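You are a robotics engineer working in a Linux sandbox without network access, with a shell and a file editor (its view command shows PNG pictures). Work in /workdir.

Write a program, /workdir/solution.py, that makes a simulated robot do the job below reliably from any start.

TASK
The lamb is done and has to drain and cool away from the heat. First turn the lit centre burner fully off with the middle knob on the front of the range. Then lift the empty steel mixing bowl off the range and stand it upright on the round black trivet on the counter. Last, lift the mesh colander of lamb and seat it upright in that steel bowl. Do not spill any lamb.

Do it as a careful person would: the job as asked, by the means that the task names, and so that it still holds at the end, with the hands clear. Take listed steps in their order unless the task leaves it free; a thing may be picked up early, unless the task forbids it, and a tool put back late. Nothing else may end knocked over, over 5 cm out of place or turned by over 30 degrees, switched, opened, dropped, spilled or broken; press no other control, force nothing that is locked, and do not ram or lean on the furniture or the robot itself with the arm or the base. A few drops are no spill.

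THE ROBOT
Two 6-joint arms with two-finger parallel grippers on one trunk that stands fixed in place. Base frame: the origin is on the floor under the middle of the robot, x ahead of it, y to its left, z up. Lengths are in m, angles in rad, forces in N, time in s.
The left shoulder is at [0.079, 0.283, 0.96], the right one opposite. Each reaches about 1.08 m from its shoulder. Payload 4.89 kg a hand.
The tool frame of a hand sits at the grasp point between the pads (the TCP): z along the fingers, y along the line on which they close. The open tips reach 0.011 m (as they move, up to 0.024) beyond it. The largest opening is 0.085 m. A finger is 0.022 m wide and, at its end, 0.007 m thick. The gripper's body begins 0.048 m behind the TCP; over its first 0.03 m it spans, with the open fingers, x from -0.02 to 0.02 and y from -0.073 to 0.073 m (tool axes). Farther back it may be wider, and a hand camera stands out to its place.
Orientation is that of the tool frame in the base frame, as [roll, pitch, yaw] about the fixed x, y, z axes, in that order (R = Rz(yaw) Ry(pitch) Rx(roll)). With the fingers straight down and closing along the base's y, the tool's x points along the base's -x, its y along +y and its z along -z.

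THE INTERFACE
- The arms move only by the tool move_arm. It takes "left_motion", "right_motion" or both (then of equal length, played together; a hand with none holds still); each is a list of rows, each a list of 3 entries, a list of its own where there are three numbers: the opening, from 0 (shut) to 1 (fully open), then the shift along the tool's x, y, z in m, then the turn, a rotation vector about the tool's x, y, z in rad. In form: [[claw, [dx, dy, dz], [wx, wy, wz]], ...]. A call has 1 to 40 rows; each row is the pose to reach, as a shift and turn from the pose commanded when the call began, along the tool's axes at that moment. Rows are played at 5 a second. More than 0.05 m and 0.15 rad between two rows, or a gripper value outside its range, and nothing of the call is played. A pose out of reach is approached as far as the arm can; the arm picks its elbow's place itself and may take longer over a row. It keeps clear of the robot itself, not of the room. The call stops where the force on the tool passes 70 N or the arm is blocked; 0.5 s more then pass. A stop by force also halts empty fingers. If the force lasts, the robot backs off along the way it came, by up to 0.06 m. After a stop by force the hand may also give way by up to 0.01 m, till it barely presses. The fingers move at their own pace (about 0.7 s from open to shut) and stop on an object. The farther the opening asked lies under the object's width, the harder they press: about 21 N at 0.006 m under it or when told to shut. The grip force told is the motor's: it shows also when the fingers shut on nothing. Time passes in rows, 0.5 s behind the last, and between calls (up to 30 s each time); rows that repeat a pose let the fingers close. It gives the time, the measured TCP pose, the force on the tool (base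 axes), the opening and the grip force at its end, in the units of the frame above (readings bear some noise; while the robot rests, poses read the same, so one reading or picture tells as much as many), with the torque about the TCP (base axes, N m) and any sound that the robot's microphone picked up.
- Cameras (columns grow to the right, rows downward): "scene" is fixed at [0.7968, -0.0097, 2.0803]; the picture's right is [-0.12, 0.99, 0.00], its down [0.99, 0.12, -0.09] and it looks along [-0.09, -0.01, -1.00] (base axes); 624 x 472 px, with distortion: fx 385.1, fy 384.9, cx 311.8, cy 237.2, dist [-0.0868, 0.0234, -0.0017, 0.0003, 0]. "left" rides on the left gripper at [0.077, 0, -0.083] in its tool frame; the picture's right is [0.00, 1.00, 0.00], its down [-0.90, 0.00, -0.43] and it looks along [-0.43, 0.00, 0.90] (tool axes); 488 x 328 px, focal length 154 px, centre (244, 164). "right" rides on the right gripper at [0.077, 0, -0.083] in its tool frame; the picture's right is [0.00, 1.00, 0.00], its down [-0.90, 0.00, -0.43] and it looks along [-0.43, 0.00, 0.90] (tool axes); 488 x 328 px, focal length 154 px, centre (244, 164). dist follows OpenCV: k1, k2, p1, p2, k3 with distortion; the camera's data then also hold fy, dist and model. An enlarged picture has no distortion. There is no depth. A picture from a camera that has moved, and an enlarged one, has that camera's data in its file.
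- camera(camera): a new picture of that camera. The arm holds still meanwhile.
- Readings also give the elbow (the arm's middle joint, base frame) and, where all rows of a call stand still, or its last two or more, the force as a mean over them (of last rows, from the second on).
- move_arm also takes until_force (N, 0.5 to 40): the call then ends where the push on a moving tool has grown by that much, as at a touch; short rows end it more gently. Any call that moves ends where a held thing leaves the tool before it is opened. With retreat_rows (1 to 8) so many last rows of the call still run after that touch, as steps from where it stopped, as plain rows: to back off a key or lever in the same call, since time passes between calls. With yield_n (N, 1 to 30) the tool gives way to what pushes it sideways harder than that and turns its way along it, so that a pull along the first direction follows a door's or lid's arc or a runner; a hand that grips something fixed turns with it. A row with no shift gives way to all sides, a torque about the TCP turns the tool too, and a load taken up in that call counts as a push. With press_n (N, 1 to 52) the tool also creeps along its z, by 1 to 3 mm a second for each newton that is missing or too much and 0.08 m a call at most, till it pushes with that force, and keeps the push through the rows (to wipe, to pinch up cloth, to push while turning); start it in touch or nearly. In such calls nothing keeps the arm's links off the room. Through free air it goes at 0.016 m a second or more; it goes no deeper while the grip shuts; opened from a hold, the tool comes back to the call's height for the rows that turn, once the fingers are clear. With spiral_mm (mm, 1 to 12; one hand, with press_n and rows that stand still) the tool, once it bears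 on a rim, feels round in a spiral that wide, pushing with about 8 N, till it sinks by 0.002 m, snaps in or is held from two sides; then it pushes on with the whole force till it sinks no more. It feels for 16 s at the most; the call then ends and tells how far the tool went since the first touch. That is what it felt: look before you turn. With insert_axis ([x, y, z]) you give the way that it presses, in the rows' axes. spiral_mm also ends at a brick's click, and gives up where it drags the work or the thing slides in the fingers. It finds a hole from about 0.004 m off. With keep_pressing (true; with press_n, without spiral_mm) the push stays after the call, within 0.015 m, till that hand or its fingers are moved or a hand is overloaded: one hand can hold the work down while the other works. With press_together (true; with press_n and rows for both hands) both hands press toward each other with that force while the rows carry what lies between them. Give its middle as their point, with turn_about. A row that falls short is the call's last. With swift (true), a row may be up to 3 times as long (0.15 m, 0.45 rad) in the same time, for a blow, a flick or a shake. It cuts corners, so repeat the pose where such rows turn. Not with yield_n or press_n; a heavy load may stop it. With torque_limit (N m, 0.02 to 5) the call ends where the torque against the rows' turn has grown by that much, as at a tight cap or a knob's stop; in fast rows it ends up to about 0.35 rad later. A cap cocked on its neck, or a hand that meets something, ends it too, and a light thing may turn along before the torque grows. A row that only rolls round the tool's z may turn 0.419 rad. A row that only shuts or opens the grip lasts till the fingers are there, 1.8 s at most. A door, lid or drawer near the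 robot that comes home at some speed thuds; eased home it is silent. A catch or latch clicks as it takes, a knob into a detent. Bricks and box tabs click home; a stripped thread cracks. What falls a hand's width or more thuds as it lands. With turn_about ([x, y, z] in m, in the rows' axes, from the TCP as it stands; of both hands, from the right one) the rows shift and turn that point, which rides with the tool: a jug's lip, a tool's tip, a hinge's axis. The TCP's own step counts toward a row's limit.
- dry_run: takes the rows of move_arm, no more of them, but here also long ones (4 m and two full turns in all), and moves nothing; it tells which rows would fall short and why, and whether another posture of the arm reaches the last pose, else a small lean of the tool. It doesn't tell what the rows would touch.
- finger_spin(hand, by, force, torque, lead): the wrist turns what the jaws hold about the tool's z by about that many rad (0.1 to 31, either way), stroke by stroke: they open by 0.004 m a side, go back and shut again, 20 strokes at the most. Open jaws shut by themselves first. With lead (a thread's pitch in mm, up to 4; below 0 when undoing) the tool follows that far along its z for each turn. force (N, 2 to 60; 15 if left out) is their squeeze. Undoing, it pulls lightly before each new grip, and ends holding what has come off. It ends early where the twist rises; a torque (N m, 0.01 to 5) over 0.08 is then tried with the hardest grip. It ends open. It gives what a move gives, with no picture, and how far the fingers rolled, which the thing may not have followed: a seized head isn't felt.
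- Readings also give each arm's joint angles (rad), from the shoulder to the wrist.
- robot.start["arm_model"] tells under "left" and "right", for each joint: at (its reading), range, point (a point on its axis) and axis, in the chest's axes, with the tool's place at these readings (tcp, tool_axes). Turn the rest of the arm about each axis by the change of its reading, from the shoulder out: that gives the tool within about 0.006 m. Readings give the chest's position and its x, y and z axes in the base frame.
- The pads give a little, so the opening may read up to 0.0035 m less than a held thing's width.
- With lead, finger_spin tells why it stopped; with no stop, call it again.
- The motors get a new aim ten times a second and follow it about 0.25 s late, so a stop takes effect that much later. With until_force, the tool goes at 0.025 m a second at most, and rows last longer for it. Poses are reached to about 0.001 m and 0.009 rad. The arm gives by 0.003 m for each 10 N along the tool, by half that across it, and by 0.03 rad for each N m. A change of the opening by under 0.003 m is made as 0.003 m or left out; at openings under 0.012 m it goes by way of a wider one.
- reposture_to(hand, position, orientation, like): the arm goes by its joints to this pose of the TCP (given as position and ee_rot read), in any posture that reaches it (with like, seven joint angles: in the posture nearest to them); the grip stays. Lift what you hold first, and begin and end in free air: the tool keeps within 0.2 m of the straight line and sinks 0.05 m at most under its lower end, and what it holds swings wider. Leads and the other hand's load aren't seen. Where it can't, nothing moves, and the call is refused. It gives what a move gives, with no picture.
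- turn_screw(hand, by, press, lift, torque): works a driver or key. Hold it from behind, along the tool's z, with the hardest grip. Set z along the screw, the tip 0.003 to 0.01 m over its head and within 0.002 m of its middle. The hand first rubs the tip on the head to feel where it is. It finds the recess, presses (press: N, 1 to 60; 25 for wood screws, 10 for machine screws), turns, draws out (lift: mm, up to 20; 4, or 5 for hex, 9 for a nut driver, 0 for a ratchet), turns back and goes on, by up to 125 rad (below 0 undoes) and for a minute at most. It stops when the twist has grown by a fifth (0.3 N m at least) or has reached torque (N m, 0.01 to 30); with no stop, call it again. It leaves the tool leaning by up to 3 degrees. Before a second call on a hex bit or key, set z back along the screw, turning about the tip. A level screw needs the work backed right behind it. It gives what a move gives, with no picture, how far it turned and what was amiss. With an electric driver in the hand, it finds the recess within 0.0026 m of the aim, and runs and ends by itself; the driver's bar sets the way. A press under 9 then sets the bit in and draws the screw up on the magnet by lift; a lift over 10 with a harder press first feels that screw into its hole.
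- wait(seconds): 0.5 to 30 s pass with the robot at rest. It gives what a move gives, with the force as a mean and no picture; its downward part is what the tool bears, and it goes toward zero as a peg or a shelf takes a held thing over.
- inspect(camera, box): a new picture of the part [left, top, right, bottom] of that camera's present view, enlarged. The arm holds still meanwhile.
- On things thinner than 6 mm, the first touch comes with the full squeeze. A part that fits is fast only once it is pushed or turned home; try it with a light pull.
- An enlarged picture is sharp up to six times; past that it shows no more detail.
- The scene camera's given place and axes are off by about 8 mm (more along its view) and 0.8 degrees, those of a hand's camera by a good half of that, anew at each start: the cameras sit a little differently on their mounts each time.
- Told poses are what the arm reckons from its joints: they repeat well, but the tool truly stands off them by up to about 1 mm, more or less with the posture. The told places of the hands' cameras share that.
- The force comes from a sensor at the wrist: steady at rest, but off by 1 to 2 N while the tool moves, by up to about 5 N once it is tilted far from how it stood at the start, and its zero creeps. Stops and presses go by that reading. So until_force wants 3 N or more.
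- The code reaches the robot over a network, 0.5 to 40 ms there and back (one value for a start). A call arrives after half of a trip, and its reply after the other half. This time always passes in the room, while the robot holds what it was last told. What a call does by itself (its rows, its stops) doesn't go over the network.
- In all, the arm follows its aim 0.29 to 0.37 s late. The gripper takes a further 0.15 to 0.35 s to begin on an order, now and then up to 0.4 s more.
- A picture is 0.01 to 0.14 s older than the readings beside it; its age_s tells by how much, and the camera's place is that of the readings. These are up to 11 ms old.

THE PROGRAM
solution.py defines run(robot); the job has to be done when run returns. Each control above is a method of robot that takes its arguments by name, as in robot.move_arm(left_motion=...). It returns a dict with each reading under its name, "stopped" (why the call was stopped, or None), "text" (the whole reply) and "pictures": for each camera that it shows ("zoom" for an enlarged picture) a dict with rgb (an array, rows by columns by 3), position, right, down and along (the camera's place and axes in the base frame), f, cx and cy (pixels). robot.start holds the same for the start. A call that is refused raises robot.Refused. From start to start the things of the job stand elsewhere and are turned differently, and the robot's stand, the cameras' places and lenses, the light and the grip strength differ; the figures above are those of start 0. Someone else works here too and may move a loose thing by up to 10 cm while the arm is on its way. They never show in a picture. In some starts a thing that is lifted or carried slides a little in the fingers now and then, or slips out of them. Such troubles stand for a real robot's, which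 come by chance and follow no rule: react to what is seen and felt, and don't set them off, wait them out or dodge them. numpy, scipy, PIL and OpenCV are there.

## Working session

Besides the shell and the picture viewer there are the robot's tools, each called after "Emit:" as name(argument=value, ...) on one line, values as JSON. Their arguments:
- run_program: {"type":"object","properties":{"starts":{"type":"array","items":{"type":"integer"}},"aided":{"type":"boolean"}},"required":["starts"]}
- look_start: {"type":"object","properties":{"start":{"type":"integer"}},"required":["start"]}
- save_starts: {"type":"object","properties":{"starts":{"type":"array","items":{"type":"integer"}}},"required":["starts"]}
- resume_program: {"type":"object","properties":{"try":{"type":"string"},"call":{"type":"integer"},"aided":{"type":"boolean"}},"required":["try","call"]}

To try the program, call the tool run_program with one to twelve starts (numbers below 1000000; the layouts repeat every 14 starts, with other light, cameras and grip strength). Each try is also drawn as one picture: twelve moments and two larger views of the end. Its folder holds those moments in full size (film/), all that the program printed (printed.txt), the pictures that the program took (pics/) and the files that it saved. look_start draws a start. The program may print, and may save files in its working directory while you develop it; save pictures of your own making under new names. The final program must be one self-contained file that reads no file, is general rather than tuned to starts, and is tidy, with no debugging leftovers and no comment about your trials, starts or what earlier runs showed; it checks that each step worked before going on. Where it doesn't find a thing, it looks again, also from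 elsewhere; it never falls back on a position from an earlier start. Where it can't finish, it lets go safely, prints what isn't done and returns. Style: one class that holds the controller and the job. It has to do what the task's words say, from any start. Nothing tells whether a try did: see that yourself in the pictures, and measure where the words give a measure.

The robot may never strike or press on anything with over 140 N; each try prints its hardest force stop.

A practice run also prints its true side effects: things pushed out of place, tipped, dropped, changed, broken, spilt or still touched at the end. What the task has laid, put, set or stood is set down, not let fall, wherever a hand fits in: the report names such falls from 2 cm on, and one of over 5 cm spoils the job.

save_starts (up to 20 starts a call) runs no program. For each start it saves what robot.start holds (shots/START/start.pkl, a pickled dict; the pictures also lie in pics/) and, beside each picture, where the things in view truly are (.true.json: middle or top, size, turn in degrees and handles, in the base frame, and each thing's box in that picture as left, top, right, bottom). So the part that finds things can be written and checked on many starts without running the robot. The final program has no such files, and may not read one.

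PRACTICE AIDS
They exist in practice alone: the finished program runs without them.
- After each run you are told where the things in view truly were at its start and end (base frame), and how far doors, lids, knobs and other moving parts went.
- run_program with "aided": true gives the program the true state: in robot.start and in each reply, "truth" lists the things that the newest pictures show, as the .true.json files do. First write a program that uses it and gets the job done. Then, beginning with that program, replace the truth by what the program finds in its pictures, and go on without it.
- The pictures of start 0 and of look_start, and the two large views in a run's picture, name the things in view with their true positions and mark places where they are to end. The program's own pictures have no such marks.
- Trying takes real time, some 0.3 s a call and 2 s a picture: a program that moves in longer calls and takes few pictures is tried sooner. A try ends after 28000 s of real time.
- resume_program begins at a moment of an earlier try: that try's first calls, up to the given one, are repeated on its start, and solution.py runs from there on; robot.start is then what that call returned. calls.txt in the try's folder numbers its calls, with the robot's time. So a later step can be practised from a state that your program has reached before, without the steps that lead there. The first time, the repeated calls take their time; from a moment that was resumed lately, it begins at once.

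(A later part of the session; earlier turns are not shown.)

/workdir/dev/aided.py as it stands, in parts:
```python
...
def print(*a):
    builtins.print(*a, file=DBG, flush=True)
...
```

Emit:
run_program(starts=[22,25,26,31,37], aided=true)

```text
start 22: the program ran to its end; ended at 239 s after 187 calls; force stops 0; side effects: none; picture: runs/011_start22/film.png
truly, at the start (base frame, m): centre burner knob middle [0.716, 0.15, 0.832], turned to 90.0 degrees (shut 0.0, open 165.0); steel mixing bowl middle [0.891, -0.072, 0.99], turned -90.0 degrees; trivet middle [0.752, -0.459, 0.929], turned -71.0 degrees; mesh colander middle [0.881, 0.379, 1.009], turned -90.0 degrees; bowl top [0.891, -0.072, 0.949], turned -90.0 degrees; oven dial middle [0.715, -0.175, 0.832], turned to 0.0 degrees (shut 0.0, open 260.0); back right burner knob middle [0.715, -0.09, 0.832], turned to 0.0 degrees (shut 0.0, open 165.0); front right burner knob middle [0.715, -0.005, 0.832], turned to 0.0 degrees (shut 0.0, open 165.0); wooden spatula middle [0.81, 0.094, 0.949], turned 84.0 degrees
truly, at the end (base frame, m): centre burner knob middle [0.716, 0.15, 0.832], turned to 0.0 degrees (shut 0.0, open 165.0); steel mixing bowl middle [0.747, -0.461, 0.983], turned -92.0 degrees; trivet middle [0.752, -0.459, 0.929], turned -71.0 degrees; mesh colander middle [0.746, -0.461, 1.006], turned -127.0 degrees; bowl top [0.747, -0.461, 0.942], turned -92.0 degrees
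truly, parts that move: centre burner knob turns from 0 (shut) to 165 (open) degrees: 90 at the start, -0 to 92.1 on the way, 0 at the end; oven dial turns from 0 (shut) to 260 (open) degrees: 0 at the start, 0 to 0 on the way, 0 at the end; back right burner knob turns from 0 (shut) to 165 (open) degrees: 0 at the start, 0 to 0 on the way, 0 at the end; front right burner knob turns from 0 (shut) to 165 (open) degrees: 0 at the start, 0 to 0 on the way, 0 at the end; back left burner knob turns from 0 (shut) to 165 (open) degrees: 0 at the start, 0 to 0 on the way, 0 at the end; oven light knob turns from 0 (shut) to 90 (open) degrees: 0 at the start, 0 to 0 on the way, 0 at the end; front left burner knob turns from 0 (shut) to 165 (open) degrees: 0 at the start, 0 to 0 on the way, 0 at the end; oven door turns from 0 (shut) to 88 (open) degrees: -0 at the start, -0 to -0 on the way, -0 at the end

start 25: the program ran to its end; ended at 243 s after 187 calls; force stops 0; side effects: none; picture: runs/011_start25/film.png
truly, at the start (base frame, m): centre burner knob middle [0.666, 0.2, 0.832], turned to 90.0 degrees (shut 0.0, open 165.0); steel mixing bowl middle [0.841, -0.022, 0.99], turned -90.0 degrees; trivet middle [0.674, -0.465, 0.929], turned 159.0 degrees; mesh colander middle [0.831, 0.429, 1.009], turned -90.0 degrees; bowl top [0.841, -0.022, 0.949], turned -90.0 degrees; wooden spatula middle [0.76, 0.144, 0.949], turned 84.0 degrees; front left burner knob middle [0.666, 0.355, 0.832], turned to 0.0 degrees (shut 0.0, open 165.0)
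truly, at the end (base frame, m): centre burner knob middle [0.666, 0.2, 0.832], turned to 0.0 degrees (shut 0.0, open 165.0); steel mixing bowl middle [0.668, -0.466, 0.983], turned -131.0 degrees; mesh colander middle [0.671, -0.467, 1.006], turned -124.0 degrees; bowl top [0.668, -0.466, 0.942], turned -131.0 degrees
truly, parts that move: centre burner knob turns from 0 (shut) to 165 (open) degrees: 90 at the start, -0 to 90 on the way, 0 at the end; front left burner knob turns from 0 (shut) to 165 (open) degrees: 0 at the start, 0 to 0 on the way, 0 at the end; oven dial turns from 0 (shut) to 260 (open) degrees: 0 at the start, 0 to 0 on the way, 0 at the end; back right burner knob turns from 0 (shut) to 165 (open) degrees: 0 at the start, 0 to 0 on the way, 0 at the end; front right burner knob turns from 0 (shut) to 165 (open) degrees: 0 at the start, 0 to 0 on the way, 0 at the end; back left burner knob turns from 0 (shut) to 165 (open) degrees: 0 at the start, 0 to 0 on the way, 0 at the end; oven light knob turns from 0 (shut) to 90 (open) degrees: 0 at the start, 0 to 0 on the way, 0 at the end; oven door turns from 0 (shut) to 88 (open) degrees: -0 at the start, -0 to -0 on the way, -0 at the end

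start 26: the program ran to its end; ended at 22 s after 16 calls; force stops 0; side effects: none; picture: runs/011_start26/film.png
truly, at the start (base frame, m): centre burner knob middle [0.647, -0.294, 0.832], turned to 90.0 degrees (shut 0.0, open 165.0); steel mixing bowl middle [0.615, -0.574, 0.99], turned -135.0 degrees; trivet middle [0.221, -0.789, 0.929], turned 135.0 degrees; mesh colander middle [0.926, -0.249, 1.009], turned -135.0 degrees; bowl top [0.615, -0.574, 0.949], turned -135.0 degrees; oven dial middle [0.418, -0.524, 0.832], turned to 0.0 degrees (shut 0.0, open 260.0)
truly, at the end (base frame, m): centre burner knob middle [0.647, -0.294, 0.832], turned to 90.0 degrees (shut 0.0, open 165.0); steel mixing bowl middle [0.615, -0.574, 0.99], turned -135.0 degrees; trivet middle [0.221, -0.789, 0.929], turned 135.0 degrees; mesh colander middle [0.926, -0.249, 1.009], turned -135.0 degrees; bowl top [0.615, -0.574, 0.949], turned -135.0 degrees; wooden spatula middle [0.675, -0.4, 0.949], turned 39.0 degrees; large burner cap middle [0.624, -0.594, 0.908], turned -135.0 degrees; oven dial middle [0.418, -0.524, 0.832], turned to 0.0 degrees (shut 0.0, open 260.0); back right burner knob middle [0.478, -0.463, 0.832], turned to 0.0 degrees (shut 0.0, open 165.0); front right burner knob middle [0.538, -0.403, 0.832], turned to 0.0 degrees (shut 0.0, open 165.0)
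truly, parts that move: centre burner knob turns from 0 (shut) to 165 (open) degrees: 90 at the start, 90 to 90 on the way, 90 at the end; oven dial turns from 0 (shut) to 260 (open) degrees: 0 at the start, 0 to 0 on the way, 0 at the end; back right burner knob turns from 0 (shut) to 165 (open) degrees: 0 at the start, 0 to 0 on the way, 0 at the end; front right burner knob turns from 0 (shut) to 165 (open) degrees: 0 at the start, 0 to 0 on the way, 0 at the end
TROUBLE out of reach

start 31: the program ran to its end; ended at 248 s after 187 calls; force stops 0; side effects: none; picture: runs/011_start31/film.png
truly, at the start (base frame, m): centre burner knob middle [0.766, 0.2, 0.832], turned to 90.0 degrees (shut 0.0, open 165.0); steel mixing bowl middle [0.941, -0.022, 0.99], turned -90.0 degrees; trivet middle [0.781, -0.436, 0.929], turned 150.0 degrees; mesh colander middle [0.931, 0.429, 1.009], turned -90.0 degrees; bowl top [0.941, -0.022, 0.949], turned -90.0 degrees; wooden spatula middle [0.86, 0.144, 0.949], turned 84.0 degrees
truly, at the end (base frame, m): centre burner knob middle [0.766, 0.2, 0.832], turned to 0.0 degrees (shut 0.0, open 165.0); steel mixing bowl middle [0.776, -0.438, 0.983], turned -91.0 degrees; trivet middle [0.781, -0.436, 0.929], turned 150.0 degrees; mesh colander middle [0.775, -0.438, 1.006], turned -126.0 degrees; bowl top [0.776, -0.438, 0.942], turned -91.0 degrees
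truly, parts that move: centre burner knob turns from 0 (shut) to 165 (open) degrees: 90 at the start, -0 to 91.8 on the way, 0 at the end; oven dial turns from 0 (shut) to 260 (open) degrees: 0 at the start, 0 to 0 on the way, 0 at the end; back right burner knob turns from 0 (shut) to 165 (open) degrees: 0 at the start, 0 to 0 on the way, 0 at the end; back left burner knob turns from 0 (shut) to 165 (open) degrees: 0 at the start, 0 to 0 on the way, 0 at the end; front left burner knob turns from 0 (shut) to 165 (open) degrees: 0 at the start, 0 to 0 on the way, 0 at the end; oven light knob turns from 0 (shut) to 90 (open) degrees: 0 at the start, 0 to 0 on the way, 0 at the end; front right burner knob turns from 0 (shut) to 165 (open) degrees: 0 at the start, 0 to 0 on the way, 0 at the end; oven door turns from 0 (shut) to 88 (open) degrees: -0 at the start, -0 to -0 on the way, -0 at the end

start 37: the program ran to its end; ended at 250 s after 187 calls; force stops 0; side effects: none; picture: runs/011_start37/film.png
truly, at the start (base frame, m): centre burner knob middle [0.716, 0.25, 0.832], turned to 90.0 degrees (shut 0.0, open 165.0); steel mixing bowl middle [0.891, 0.028, 0.99], turned -90.0 degrees; trivet middle [0.769, -0.455, 0.929], turned 99.0 degrees; mesh colander middle [0.881, 0.479, 1.009], turned -90.0 degrees; bowl top [0.891, 0.028, 0.949], turned -90.0 degrees
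truly, at the end (base frame, m): centre burner knob middle [0.716, 0.25, 0.832], turned to 0.0 degrees (shut 0.0, open 165.0); steel mixing bowl middle [0.763, -0.456, 0.983], turned -91.0 degrees; trivet middle [0.769, -0.455, 0.929], turned 99.0 degrees; mesh colander middle [0.763, -0.455, 1.006], turned -126.0 degrees; bowl top [0.763, -0.456, 0.942], turned -91.0 degrees
truly, parts that move: centre burner knob turns from 0 (shut) to 165 (open) degrees: 90 at the start, -0 to 90 on the way, 0 at the end; oven dial turns from 0 (shut) to 260 (open) degrees: 0 at the start, 0 to 0 on the way, 0 at the end; back right burner knob turns from 0 (shut) to 165 (open) degrees: 0 at the start, 0 to 0 on the way, 0 at the end; back left burner knob turns from 0 (shut) to 165 (open) degrees: 0 at the start, 0 to 0 on the way, 0 at the end; front left burner knob turns from 0 (shut) to 165 (open) degrees: 0 at the start, 0 to 0 on the way, 0 at the end; oven light knob turns from 0 (shut) to 90 (open) degrees: 0 at the start, 0 to 0 on the way, 0 at the end; front right burner knob turns from 0 (shut) to 165 (open) degrees: 0 at the start, 0 to 0 on the way, 0 at the end; oven door turns from 0 (shut) to 88 (open) degrees: -0 at the start, -0 to -0 on the way, -0 at the end
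```

```bash
cd /workdir
cat > dev/vis.py <<'E'
import pickle, numpy as np, cv2, time
from scipy.spatial.transform import Rotation
from scipy.optimize import least_squares
from PIL import Image
np.set_printoptions(precision=2, suppress=True, linewidth=170)
UP=np.array([0,0,1.0])
def unit(v):
    v=np.asarray(v,float); return v/np.linalg.norm(v,axis=-1,keepdims=True)
class View:
    def __init__(s,pic,mount=np.zeros(6),opening=None):
        s.rgb=pic['rgb']; A=np.column_stack([pic['right'],pic['down'],pic['along']])
        A=Rotation.from_matrix(A).as_matrix()
        s.eye=np.array(pic['position'])+A@mount[:3]; s.axes=A@Rotation.from_rotvec(mount[3:]).as_matrix()
        s.f=np.array([pic['f'],pic.get('fy',pic['f'])]); s.c=np.array([pic['cx'],pic['cy']]); s.dist=pic.get('dist'); s.opening=opening
    def project(s,P):
        d=(P-s.eye)@s.axes; z=np.maximum(d[...,2],1e-3); x,y=d[...,0]/z,d[...,1]/z
        ok=(d[...,2]>0.02)&(x*x+y*y<4)
        if s.opening is not None:
            ok&= y<0.09+0.55*np.maximum(0,abs(x)-0.12-4.6*s.opening)
        if s.dist is not None:
            k1,k2,p1,p2,k3=s.dist; r=np.minimum(x*x+y*y,4); g=1+r*(k1+r*(k2+r*k3))
            x,y=x*g+2*p1*x*y+p2*(r+2*x*x),y*g+p1*(r+2*y*y)+2*p2*x*y
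        uv=np.stack([x,y],-1)*s.f+s.c-HALF
        h,w=s.rgb.shape[:2]
        return uv.astype(np.float32), ok&(uv[...,0]>1)&(uv[...,0]<w-2)&(uv[...,1]>1)&(uv[...,1]<h-2)
    def rays(s,uv):
        xy=(uv+HALF-s.c)/s.f
        return unit(np.concatenate([xy,np.ones(xy.shape[:-1]+(1,))],-1))@s.axes.T
    def sample(s,P,img=None,how=cv2.INTER_LINEAR):
        uv,ok=s.project(P); return cv2.remap(s.rgb if img is None else img,uv[...,0],uv[...,1],how),ok
HALF=0.5
def mount_sift(views,verbose=False):
    ref=views[0]; sift=cv2.SIFT_create(contrastThreshold=0.015); f=220.
    gx,gy=np.meshgrid(np.arange(-330,330)/f,np.arange(-300,200)/f)
    D=np.stack([gx,gy,np.ones_like(gx)],-1)@ref.axes.T; feats=[]
    for v in views:
        im,ok=v.sample(v.eye+D,cv2.cvtColor(v.rgb,cv2.COLOR_RGB2GRAY),cv2.INTER_CUBIC)
        k,d=sift.detectAndCompute(im,cv2.erode(ok.astype(np.uint8),np.ones((13,13))))
        xy=(np.array([q.pt for q in k])-0.25-[330,300])/f
        feats.append((unit(np.c_[xy,np.ones(len(xy))])@ref.axes.T,d))
    A=[];B=[];I=[];J=[]
    for i in range(len(views)):
        for j in range(i):
            base=views[i].eye-views[j].eye
            for m,n in cv2.BFMatcher().knnMatch(feats[i][1],feats[j][1],k=2):
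                a,b=feats[i][0][m.queryIdx],feats[j][0][m.trainIdx]
                if m.distance<0.75*n.distance and a@b>0.95: A.append(a@views[i].axes);B.append(b@views[j].axes);I.append(i);J.append(j)
    A,B,I,J=map(np.array,(A,B,I,J)); ax=np.array([v.axes for v in views]); eye=np.array([v.eye for v in views])
    def res(m):
        Q=Rotation.from_rotvec(m[3:]).as_matrix(); e=eye+ax@m[:3]
        a=np.einsum('nij,nj->ni',ax[I],A@Q.T); b=np.einsum('nij,nj->ni',ax[J],B@Q.T); t=unit(e[I]-e[J])
        n=np.cross(t,a+b); ln=np.linalg.norm(n,axis=1)
        return np.einsum('ni,ni->n',n,a-b)/np.maximum(ln,0.3)
    m=np.zeros(6)
    for sc in (0.01,0.003,0.0012):
        m=least_squares(lambda m:np.r_[res(m)/sc,m/[.01,.01,.01,.02,.02,.02]],m,loss='cauchy',x_scale=0.005).x
    r=res(m)
    if verbose: print('   n',len(r),'inl',(abs(r)<0.003).mean().round(2),'med mrad %.2f -> %.2f'%(np.median(abs(res(np.zeros(6))))*1e3,np.median(abs(r))*1e3),'mount',m*1000)
    return m
def views_of(L,tag,cam,mount=np.zeros(6)):
    return [View(e['pic'],mount,e['state'][cam+'_grip_width'] if cam!='scene' else None) for e in L if e['tag']==tag and e['cam']==cam]
E
cat > dev/t.py <<'E'
exec(open('dev/vis.py').read())
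for run in (22,25,31,37):
    L=pickle.load(open(f'runs/011_start{run}/log.pkl','rb'))
    for h in ('left','right'):
        V=views_of(L,'dance',h); print(run,h); t=time.time()
        for HALF in (0.5,0.0):
            mount_sift(V,True)
        HALF=0.5
        mount_sift([V[i] for i in (0,1,2,3)],True)
        mount_sift([V[i] for i in (0,4,5,6)],True)
print(time.time()-t)
E
python3 dev/t.py
```

```text
22 left
   n 2028 inl 0.79 med mrad 8.00 -> 1.05 mount [-0.32 -2.58 -8.23 10.42  6.65 -1.75]
   n 2042 inl 0.78 med mrad 7.35 -> 1.20 mount [ 0.95 -2.34 -8.65  7.82  6.5  -1.65]
   n 685 inl 0.76 med mrad 6.24 -> 1.03 mount [-0.69 -3.75 -8.5   8.42  6.77 -1.57]
   n 658 inl 0.8 med mrad 6.33 -> 0.93 mount [-0.46 -2.37 -7.99 10.9   6.99 -1.24]
22 right
   n 2079 inl 0.72 med mrad 6.28 -> 1.50 mount [ 4.71  0.13 -8.38  5.57  6.2  -0.07]
   n 2025 inl 0.71 med mrad 6.72 -> 1.57 mount [ 5.73  0.48 -9.05  3.09  7.03  0.38]
   n 993 inl 0.75 med mrad 6.15 -> 1.36 mount [ 5.1  -0.2  -8.3   5.9   5.93 -1.75]
   n 547 inl 0.7 med mrad 4.08 -> 1.46 mount [ 4.37  1.55 -7.73  7.71  5.6   1.04]
25 left
   n 1383 inl 0.7 med mrad 5.31 -> 1.60 mount [ 3.01 -7.92  0.22  0.81  0.12 -5.37]
   n 1392 inl 0.69 med mrad 4.69 -> 1.64 mount [ 4.21 -7.34  0.1  -0.76  0.06 -4.62]
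   n 476 inl 0.7 med mrad 5.02 -> 1.48 mount [ 2.25 -8.83 -0.05  0.63  1.28 -6.79]
   n 448 inl 0.7 med mrad 4.55 -> 1.48 mount [ 3.09 -7.75 -0.05 -0.01 -0.5  -5.46]
25 right
   n 2003 inl 0.73 med mrad 3.75 -> 1.36 mount [-5.47  3.33  1.4  -5.05  7.24 -3.73]
   n 2006 inl 0.71 med mrad 3.59 -> 1.43 mount [-4.23  4.53  1.09 -5.58  7.73 -3.21]
   n 978 inl 0.78 med mrad 3.33 -> 1.12 mount [-5.25  2.79  1.11 -6.18  6.68 -5.61]
   n 554 inl 0.69 med mrad 3.12 -> 1.60 mount [-5.11  3.77  1.54 -4.07  6.44 -2.57]
31 left
   n 1624 inl 0.69 med mrad 5.90 -> 1.61 mount [ -0.84   4.87  -7.97   1.15  -2.94 -10.46]
   n 1553 inl 0.69 med mrad 5.52 -> 1.65 mount [  0.41   4.71  -8.61  -2.54  -2.61 -10.44]
   n 600 inl 0.67 med mrad 5.80 -> 1.63 mount [ -0.76   4.4   -8.04   0.25  -3.3  -10.52]
   n 504 inl 0.72 med mrad 5.38 -> 1.51 mount [ -0.5    4.52  -8.01   0.3   -3.75 -10.55]
31 right
   n 2216 inl 0.76 med mrad 6.57 -> 1.17 mount [-1.66 -5.75  6.98  6.24 -7.52 -6.2 ]
   n 2201 inl 0.76 med mrad 5.67 -> 1.14 mount [-0.46 -5.56  6.13  2.92 -6.64 -6.62]
   n 1128 inl 0.84 med mrad 5.91 -> 0.89 mount [-1.56 -4.9   7.43  7.44 -7.16 -4.71]
   n 594 inl 0.7 med mrad 7.43 -> 1.54 mount [-1.63 -5.78  7.15  6.08 -7.8  -6.74]
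37 left
   n 1675 inl 0.75 med mrad 4.01 -> 1.19 mount [-1.13 -2.1   1.56 -3.66 -2.88 -6.36]
   n 1756 inl 0.73 med mrad 3.43 -> 1.36 mount [ 1.36  0.6   1.76 -1.26 -4.87 -8.57]
   n 553 inl 0.74 med mrad 4.08 -> 1.34 mount [-1.59 -2.49  1.16 -4.11 -2.41 -6.42]
   n 584 inl 0.78 med mrad 2.53 -> 1.12 mount [-1.44 -0.87  2.3  -1.01 -2.68 -6.26]
37 right
   n 2002 inl 0.74 med mrad 2.53 -> 1.27 mount [ 2.12 -0.69 -0.14 -1.27 -0.53  4.6 ]
   n 1976 inl 0.73 med mrad 3.10 -> 1.29 mount [ 3.47  0.71 -0.34 -2.25  0.07  4.34]
   n 999 inl 0.81 med mrad 1.89 -> 0.99 mount [ 2.54  0.5   0.67  0.18 -0.8   5.04]
   n 539 inl 0.67 med mrad 2.66 -> 1.53 mount [ 1.92  1.53  0.74  2.54 -0.71  5.22]
3.5989577770233154
```

```bash
cd /workdir && cat dev/aided.py
```

```text
import pickle, warnings
import numpy as np
from scipy.spatial.transform import Rotation
warnings.filterwarnings('ignore')
np.set_printoptions(precision=4, suppress=True, linewidth=160)
import builtins
DBG = open('dbg.txt', 'w')
def print(*a):
    builtins.print(*a, file=DBG, flush=True)
UP = np.array([0.0, 0.0, 1.0])
SIDE = {'left': 1, 'right': -1}
OTHER = {'left': 'right', 'right': 'left'}
BOWL = dict(name='steel mixing bowl', radius=0.144, height=0.089, seat=0.125, lean=np.radians(36), depth=0.024)
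COL = dict(name='mesh colander', radius=0.136, height=0.127, seat=0.116, lean=np.radians(27), depth=0.025)

def unit(v):
    return np.asarray(v, float) / np.linalg.norm(v)
def frame(z, x):
    z = unit(z); x = unit(x - z * (np.asarray(x) @ z))
    return np.column_stack([x, np.cross(z, x), z])
def heading(a):
    return np.array([np.cos(a), np.sin(a), 0.0])
def wrap(a):
    return (a + np.pi) % (2 * np.pi) - np.pi
class Trouble(Exception):
    pass

class Job:
    def __init__(self, robot):
        self.robot = robot; self.state = robot.start
        self.claw = {'left': 1.0, 'right': 1.0}
        self.limits = np.array(robot.start['arm_model']['left']['range'])
        self.log = []; self.T = {}
        self.note_truth(robot.start, 'start')
        self.log.append(dict(tag='start', cam='scene', pic=robot.start['pictures']['scene'], truth=dict(self.T), state={}))
    def note_truth(self, r, tag):
        for t in r['truth']:
            old = self.T.get(t['name'])
            if old and 'centre' in t and t['name'] != 'large burner cap' and 'grate' not in t['name'] and 'pepper' not in t['name']:
                d = np.array(t['centre']) - old['centre']
                if np.linalg.norm(d) > 0.002 or t.get('tilt') != old.get('tilt'):
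                    print('   [%s t=%.1f] %s moved %s -> %s tilt %s yaw %s' % (tag, r['time_s'] if 'time_s' in r else -1, t['name'], d, t['centre'], t.get('tilt'), t.get('yaw')))
            self.T[t['name']] = t
    def look(self, cam, tag):
        r = self.robot.camera(camera=cam)
        self.note_truth(r, tag)
        self.log.append(dict(tag=tag, cam=cam, pic=r['pictures'][cam], truth=dict(self.T), seen=[t['name'] for t in r['truth']], state={k: v for k, v in self.state.items() if k not in ('pictures', 'truth', 'text')}))
        return r['pictures'][cam]
    def zoom(self, cam, box, tag):
        r = self.robot.inspect(camera=cam, box=[int(b) for b in box])
        self.log.append(dict(tag=tag, cam=cam, pic=r['pictures']['zoom'], truth=dict(self.T), state={k: v for k, v in self.state.items() if k not in ('pictures', 'truth', 'text')}))
    def rim(self, v):
        t = self.T[v['name']]
        return np.array(t['centre']) + UP * v['height'] / 2
    # ---- kinematics
    def ik(self, hand, p, R, flip=False):
        s = SIDE[hand]; z = R[:, 2]
        c = p - 0.242 * z - np.array([0.06, 0.42 * s, 0.96])
        r = np.hypot(c[0], c[1])
        if r < 0.2: return None
        phi = np.arctan2(c[1], c[0]) + s * np.arcsin(0.134 / r)
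        e, n = heading(phi), heading(phi + np.pi / 2)
        q5 = np.arccos(np.clip(-s * (z @ n), -0.9999, 0.9999)) * (-1 if flip else 1)
        u = np.cross((z - (z @ n) * n) / np.sin(q5), n)
        w = c - 0.1 * u; a, b = w @ e, w[2]
        c3 = (a * a + b * b - 0.425 ** 2 - 0.392 ** 2) / (2 * 0.425 * 0.392)
        if abs(c3) > 1: return None
        q3 = np.arccos(c3); q1 = np.arctan2(a, b) - np.arctan2(0.392 * np.sin(q3), 0.425 + 0.392 * c3)
        q4 = wrap(np.arctan2(u[2], u @ e) + q1 + q3 - 1.8) + 1.8
        q6 = np.arctan2(s * np.cross(u, R[:, 0]) @ z, -u @ R[:, 0])
        return np.array([-s * phi, q1, 0, q3, q4, q5, q6])
    def tool_axes(self, hand, q):
        s = SIDE[hand]; e, n = heading(-s * q[0]), heading(-s * q[0] + np.pi / 2)
        a = q[4] - q[1] - q[3]; u = e * np.cos(a) + UP * np.sin(a)
        z = np.cross(n, u) * np.sin(q[5]) - s * n * np.cos(q[5])
        return frame(z, -u * np.cos(q[6]) + s * np.cross(z, u) * np.sin(q[6]))
    def ease(self, hand, poses, flip=False):
        worst = 9; before = None
        for p, R in poses:
            q = self.ik(hand, p, R, flip)
            if q is None or (before is not None and abs(q - before).max() > 2): return -1
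            room = np.delete(np.minimum(q - self.limits[:, 0], self.limits[:, 1] - q), 2).min()
            worst = min(worst, room, q[3] - 0.3, 2.7 - q[3], abs(np.sin(q[5])) - 0.25); before = q
        return worst
    # ---- motion
    def pose(self, hand):
        return np.array(self.state[hand + '_position']), Rotation.from_euler('xyz', self.state[hand + '_ee_rot']).as_matrix()
    def follow(self, hand, poses, **options):
        for k in range(0, len(poses), 40):
            p0, R0 = self.pose(hand)
            rows = [[self.claw[hand], (R0.T @ (p - p0)).tolist(), Rotation.from_matrix(R0.T @ R).as_rotvec().tolist()] for p, R in poses[k:k + 40]]
            self.state = self.robot.move_arm(**{hand + '_motion': rows}, **options)
            if self.state['stopped']:
                print('   stop t=%.1f' % self.state['time_s'], hand, self.state['stopped'][:110], self.pose(hand)[0]); break
        else:
            miss = np.linalg.norm(self.pose(hand)[0] - poses[-1][0])
            if miss > 0.006: print('   SHORT', hand, miss, self.state['text'][-400:])
        return self.state['stopped']
    def line(self, a, b, step=0.04, turn=0.13, smooth=False):
        w = Rotation.from_matrix(a[1].T @ b[1]).as_rotvec()
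        n = max(np.linalg.norm(b[0] - a[0]) / step, np.linalg.norm(w) / turn)
        n = max(1, int(np.ceil(n * (1.5 if smooth else 1))))
        t = np.arange(1, n + 1) / n
        if smooth: t = t * t * (3 - 2 * t)
        return [(a[0] + (b[0] - a[0]) * k, a[1] @ Rotation.from_rotvec(w * k).as_matrix()) for k in t]
    def move(self, hand, p, R=None, step=0.04, turn=0.13, smooth=False, **options):
        now = self.pose(hand)
        return self.follow(hand, self.line(now, (p, now[1] if R is None else R), step, turn, smooth), **options)
    def glide(self, hand, p, R):
        now = self.pose(hand); q0 = np.array(self.state[hand + '_joint angles']); q1 = self.ik(hand, p, R, q0[5] < 0)
        if q1 is None: raise Trouble('out of reach')
        poses = []; a = now
        for t in np.linspace(0, 1, 5)[1:]:
            b = (now[0] + (p - now[0]) * t, self.tool_axes(hand, q0 + (q1 - q0) * t))
            poses += self.line(a, b); a = b
        for k in range(0, len(poses), 20):
            self.follow(hand, poses[k:k + 20])
    def reposture(self, hand, p, R, flip):
        self.state = self.robot.reposture_to(hand=hand, position=p.tolist(), orientation=Rotation.from_matrix(R).as_euler('xyz').tolist(), like=self.ik(hand, p, R, flip).tolist())
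    def grip(self, hand, claw, rows=3, **o):
        self.claw[hand] = claw
        self.follow(hand, [self.pose(hand)] * rows, **o)
    def feel(self, hand, tag):
        self.state = self.robot.wait(seconds=0.5)
        print('   %s t=%.1f' % (tag, self.state['time_s']), hand, 'F', self.state[hand + '_force'], 'T', self.state[hand + '_torque'], 'w', self.state[hand + '_grip_width'], self.state[hand + '_grasp_force'])
        return np.array(self.state[hand + '_force'])
    def park(self, hand):
        self.glide(hand, np.array([0.40, 0.47 * SIDE[hand], 1.27]), frame(-UP, np.array([-1.0, 0, 0])))
    # ---- job
    def knob(self):
        k = self.T['centre burner knob']; inward = -unit(k['axis']); K = np.array(k['pivot']); left = np.cross(UP, inward)
        h = 'left'
        self.reposture(h, np.array([0.50, 0.25, 1.2]), frame(inward - 0.5 * UP, UP), True)
        self.glide(h, K - inward * 0.25 + UP * 0.16, frame(inward, UP))
        self.look(h, 'row')
        for u in (60, 175, 290): self.zoom(h, [u, 140, u + 140, 234], 'rowzoom')
        self.move(h, K - inward * 0.15 + UP * 0.02)
        self.look(h, 'knobwide')
        self.zoom(h, [184, 110, 304, 190], 'knob0')
        self.claw[h] = 0.45
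        self.move(h, K - inward * 0.13, frame(inward, -left))
        self.zoom(h, [184, 110, 304, 190], 'knob-')
        self.glide(h, K - inward * 0.13, frame(inward, left))
        self.zoom(h, [184, 110, 304, 190], 'knob+')
        self.move(h, K - inward * 0.07)
        self.move(h, K - inward * 0.052, until_force=5)
        self.grip(h, 0); self.feel(h, 'knob')
        p, R = self.pose(h)
        self.follow(h, [(p, R @ Rotation.from_rotvec([0, 0, a]).as_matrix()) for a in np.r_[np.arange(0.12, 1.35, 0.12), np.arange(1.36, 1.9, 0.025)]], torque_limit=0.3)
        self.feel(h, 'turned')
        self.grip(h, 0.45)
        self.move(h, K - inward * 0.15 + UP * 0.02, frame(inward, UP))
        self.look(h, 'knobwide_off'); print('knob', self.T['centre burner knob']['now'])
        self.zoom(h, [184, 110, 304, 190], 'knob_off')
        self.move(h, K - inward * 0.25 + UP * 0.16)
        self.glide(h, np.array([0.50, 0.25, 1.2]), frame(inward - 0.5 * UP, UP))
        self.reposture(h, np.array([0.40, 0.47, 1.27]), frame(-UP, np.array([-1.0, 0, 0])), False)
        self.front = np.arctan2(-inward[1], -inward[0])
    def grip_pose(self, v, rim, az, roll, back=0.0, up=0.0):
        o = heading(az); z = -o * np.sin(v['lean']) - UP * np.cos(v['lean'])
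        return rim - UP * (0.003 - up) + o * v['seat'] + z * (v['depth'] - back), frame(z, roll * np.cross(UP, o))
    def leg_ease(self, hand, v, a, b, az0, az1, roll, high):
        poses = [self.grip_pose(v, a, az0, roll, 0.07, 0.08), self.grip_pose(v, a, az0, roll)]
        for t in (0, 0.5, 1):
            c = a + (b - a) * t; c[2] = high
            poses.append(self.grip_pose(v, c, az0 + (az1 - az0) * t, roll))
        poses += [self.grip_pose(v, b, az1, roll), self.grip_pose(v, b, az1, roll, 0.07, 0.08)]
        return self.ease(hand, poses)
    def plan_leg(self, hand, v, a, b, high, starts, ends, rolls=(1, -1)):
        best = (-9,)
        for a0 in starts:
            for a1 in ends:
                for roll in rolls:
                    e = self.leg_ease(hand, v, a, b, self.front + a0, self.front + a1, roll, high)
                    score = min(e, 0.5) - 0.05 * abs(a0) - 0.05 * abs(a1) - 0.03 * abs(a1 - a0)
                    if score > best[0]: best = (score, e, self.front + a0, self.front + a1, roll)
        return best[1:]
    def pick(self, hand, v, az, roll, tag):
        self.claw[hand] = 0.5
        self.glide(hand, *self.grip_pose(v, self.rim(v), az, roll, 0.07, 0.09))
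        self.look(hand, tag + '_high')
        self.move(hand, *self.grip_pose(v, self.rim(v), az, roll, 0.07, 0.0))
        self.look(hand, tag + '_pre')
        self.move(hand, *self.grip_pose(v, self.rim(v), az, roll, 0.07, 0.0))
        self.move(hand, *self.grip_pose(v, self.rim(v), az, roll), until_force=4)
        self.feel(hand, 'open')
        self.grip(hand, 0); self.feel(hand, 'shut')
        self.look(hand, tag + '_shut')
    def carry(self, hand, v, target, az0, az1, tag, step=0.03):
        p, R = self.pose(hand); c = self.rim(v); poses = []
        n = int(np.ceil(1.5 * max(np.linalg.norm(target - c) / step, abs(az1 - az0) / 0.08))) + 1
        for t in np.arange(1, n + 1) / n:
            t = t * t * (3 - 2 * t); Z = Rotation.from_rotvec(UP * (az1 - az0) * t).as_matrix()
            poses.append((c + (target - c) * t + Z @ (p - c), Z @ R))
        s = self.follow(hand, poses)
        self.feel(hand, tag); self.look(hand, tag)
        if self.state[hand + '_grip_width'] < 0.003:
            self.look('scene', 'lost'); raise Trouble('lost it')
    def release(self, hand, tag):
        p, R = self.pose(hand); inner = R[:, 1] * np.sign(R[2, 1])
        self.grip(hand, 0.19, 2); self.claw[hand] = 0.26
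        self.follow(hand, [(p + inner * 0.002, R)] * 3); self.look(hand, tag + '_open')
        p, R = self.pose(hand)
        self.move(hand, p - R[:, 2] * 0.075, step=0.015)
        self.look(hand, tag + '_back')
        p, R = self.pose(hand)
        self.move(hand, p + UP * 0.09)
        self.look(hand, tag + '_above')
    def lower(self, hand, tag):
        self.move(hand, self.pose(hand)[0] - UP * 0.04, step=0.003, until_force=3.5); self.feel(hand, tag); self.look(hand, tag)
    def bowl(self):
        trivet = lambda: np.array(self.T['trivet']['centre']) + UP * (0.009 + BOWL['height'])
        a = self.rim(BOWL); self.spot = a - UP * BOWL['height']; high = a[2] + 0.05; h = 'right'
        e, az0, az1, roll = self.plan_leg(h, BOWL, a, trivet(), high, np.radians(np.arange(-60, 61, 20)), np.radians(np.arange(-100, 101, 20)))
        print('bowl plan', e, np.degrees([az0 - self.front, az1 - self.front]), roll)
        self.glide(h, *self.grip_pose(BOWL, trivet(), az1, roll, 0.07, 0.09)); self.look(h, 'trivet_high')
        self.pick(h, BOWL, az0, roll, 'bowl')
        self.carry(h, BOWL, self.rim(BOWL) + UP * 0.015, 0, 0, 'bowl_lift1', 0.01)
        self.carry(h, BOWL, self.rim(BOWL) + UP * 0.035, 0, 0, 'bowl_lift2', 0.015)
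        self.carry(h, BOWL, np.r_[trivet()[:2], high], az0, az1, 'bowl_hover'); self.look('scene', 'scene_bowl_hover')
        self.carry(h, BOWL, np.r_[trivet()[:2], high], 0, 0, 'bowl_hover2')
        self.carry(h, BOWL, trivet() + UP * 0.015, 0, 0, 'bowl_low', 0.015)
        self.lower(h, 'bowl_down')
        self.release(h, 'bowl')
        p, R = self.pose(h)
        self.move(h, p + heading(az1) * 0.1 - UP * 0.09); self.look(h, 'bowl_check')
        self.move(h, p + heading(az1) * 0.1)
    def colander(self):
        goal = lambda: self.rim(BOWL) + UP * (COL['height'] - BOWL['height'] + 0.004)
        a = self.rim(COL); high = 1.035 + 0.02 + COL['height']; starts = np.radians(np.arange(-45, 46, 15)); ends = np.radians(np.arange(-100, 101, 20))
        for h in ('right', 'left'):
            e, az0, az1, roll = self.plan_leg(h, COL, a, goal(), high, starts, ends)
            print('single', h, e)
            if e > 0.2: break
        else:
            mid = self.spot + UP * (COL['height'] + 0.012) + heading(self.front) * 0.01
            l, r = self.front - np.radians(36), self.front + np.radians(36)
            print('left leg', self.leg_ease('left', COL, a, mid, l, l, -1, high - 0.01))
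            self.park('right')
            self.pick('left', COL, l, -1, 'col')
            self.carry('left', COL, self.rim(COL) + UP * 0.015, 0, 0, 'col_lift1', 0.01)
            self.carry('left', COL, np.r_[self.rim(COL)[:2], high - 0.01] + heading(self.front) * 0.03, 0, 0, 'col_lift2', 0.015)
            self.carry('left', COL, np.r_[mid[:2], high - 0.01], 0, 0, 'col_over')
            self.carry('left', COL, mid, 0, 0, 'col_mid', 0.015)
            h = 'right'
            e, az0, az1, roll = self.plan_leg(h, COL, mid, goal(), high, [r - self.front], ends, (1,))
            print('right leg', e, np.degrees([az0 - self.front, az1 - self.front]), roll)
            self.pick(h, COL, az0, roll, 'take'); self.feel('left', 'giver'); self.look('scene', 'handover')
            self.release('left', 'give'); self.feel(h, 'taken')
            self.park('left')
            h = None
        if h:
            print('single plan', h, e, np.degrees([az0 - self.front, az1 - self.front]), roll)
            self.park(OTHER[h]); self.pick(h, COL, az0, roll, 'col')
            self.carry(h, COL, self.rim(COL) + UP * 0.015, 0, 0, 'col_lift1', 0.01)
        else: h = 'right'
        self.carry(h, COL, np.r_[self.rim(COL)[:2], high], 0, 0, 'col_lift3', 0.015)
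        self.look('scene', 'scene_mid')
        self.carry(h, COL, np.r_[goal()[:2], high], az0, az1, 'col_hover'); self.look('scene', 'scene_col_hover')
        self.carry(h, COL, np.r_[goal()[:2], high], 0, 0, 'col_hover2')
        self.carry(h, COL, goal() + UP * 0.04, 0, 0, 'col_half', 0.015)
        self.carry(h, COL, goal() + UP * 0.015, 0, 0, 'col_low', 0.015)
        self.lower(h, 'col_down')
        self.release(h, 'col'); self.park(h); self.look('scene', 'end')
    def dance(self, hand, target):
        base = np.array([0.06, 0.42 * SIDE[hand], 0]); d = (target - base) * [1, 1, 0]
        p = base + unit(d) * min(np.linalg.norm(d) - 0.22, 0.6) + UP * 1.23
        R = frame(np.r_[target[:2], 0.95] - p, -UP)
        eye = p + R @ [0.077, 0, -0.083]
        for turn, shift in [((0, 0, 0), (0, 0, 0)), ((0.5, 0, 0), (0.04, 0, 0)), ((0, 0.25, 1.2), (0, 0.04, 0)), ((0, 0.35, 0), (0, -0.04, 0)), ((-0.5, 0, 0), (-0.04, 0, 0)), ((0, -0.25, -1.2), (0, -0.04, 0)), ((0, -0.35, 0), (0, 0.04, 0))]:
            Q = R @ Rotation.from_rotvec(turn).as_matrix()
            self.glide(hand, eye + R @ shift - Q @ [0.077, 0, -0.083], Q)
            self.state = self.robot.wait(seconds=0.5)
            self.look(hand, 'dance')
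    def run(self):
        try:
            self.park('left'); self.dance('right', self.rim(BOWL)); self.park('right'); self.dance('left', self.rim(COL)); self.park('left')
            self.knob(); self.look('scene', 'scene1'); self.bowl(); self.colander()
        except Trouble as t:
            builtins.print('TROUBLE', t)
        finally:
            pickle.dump(self.log, open('log.pkl', 'wb'))
def run(robot):
    Job(robot).run()
```

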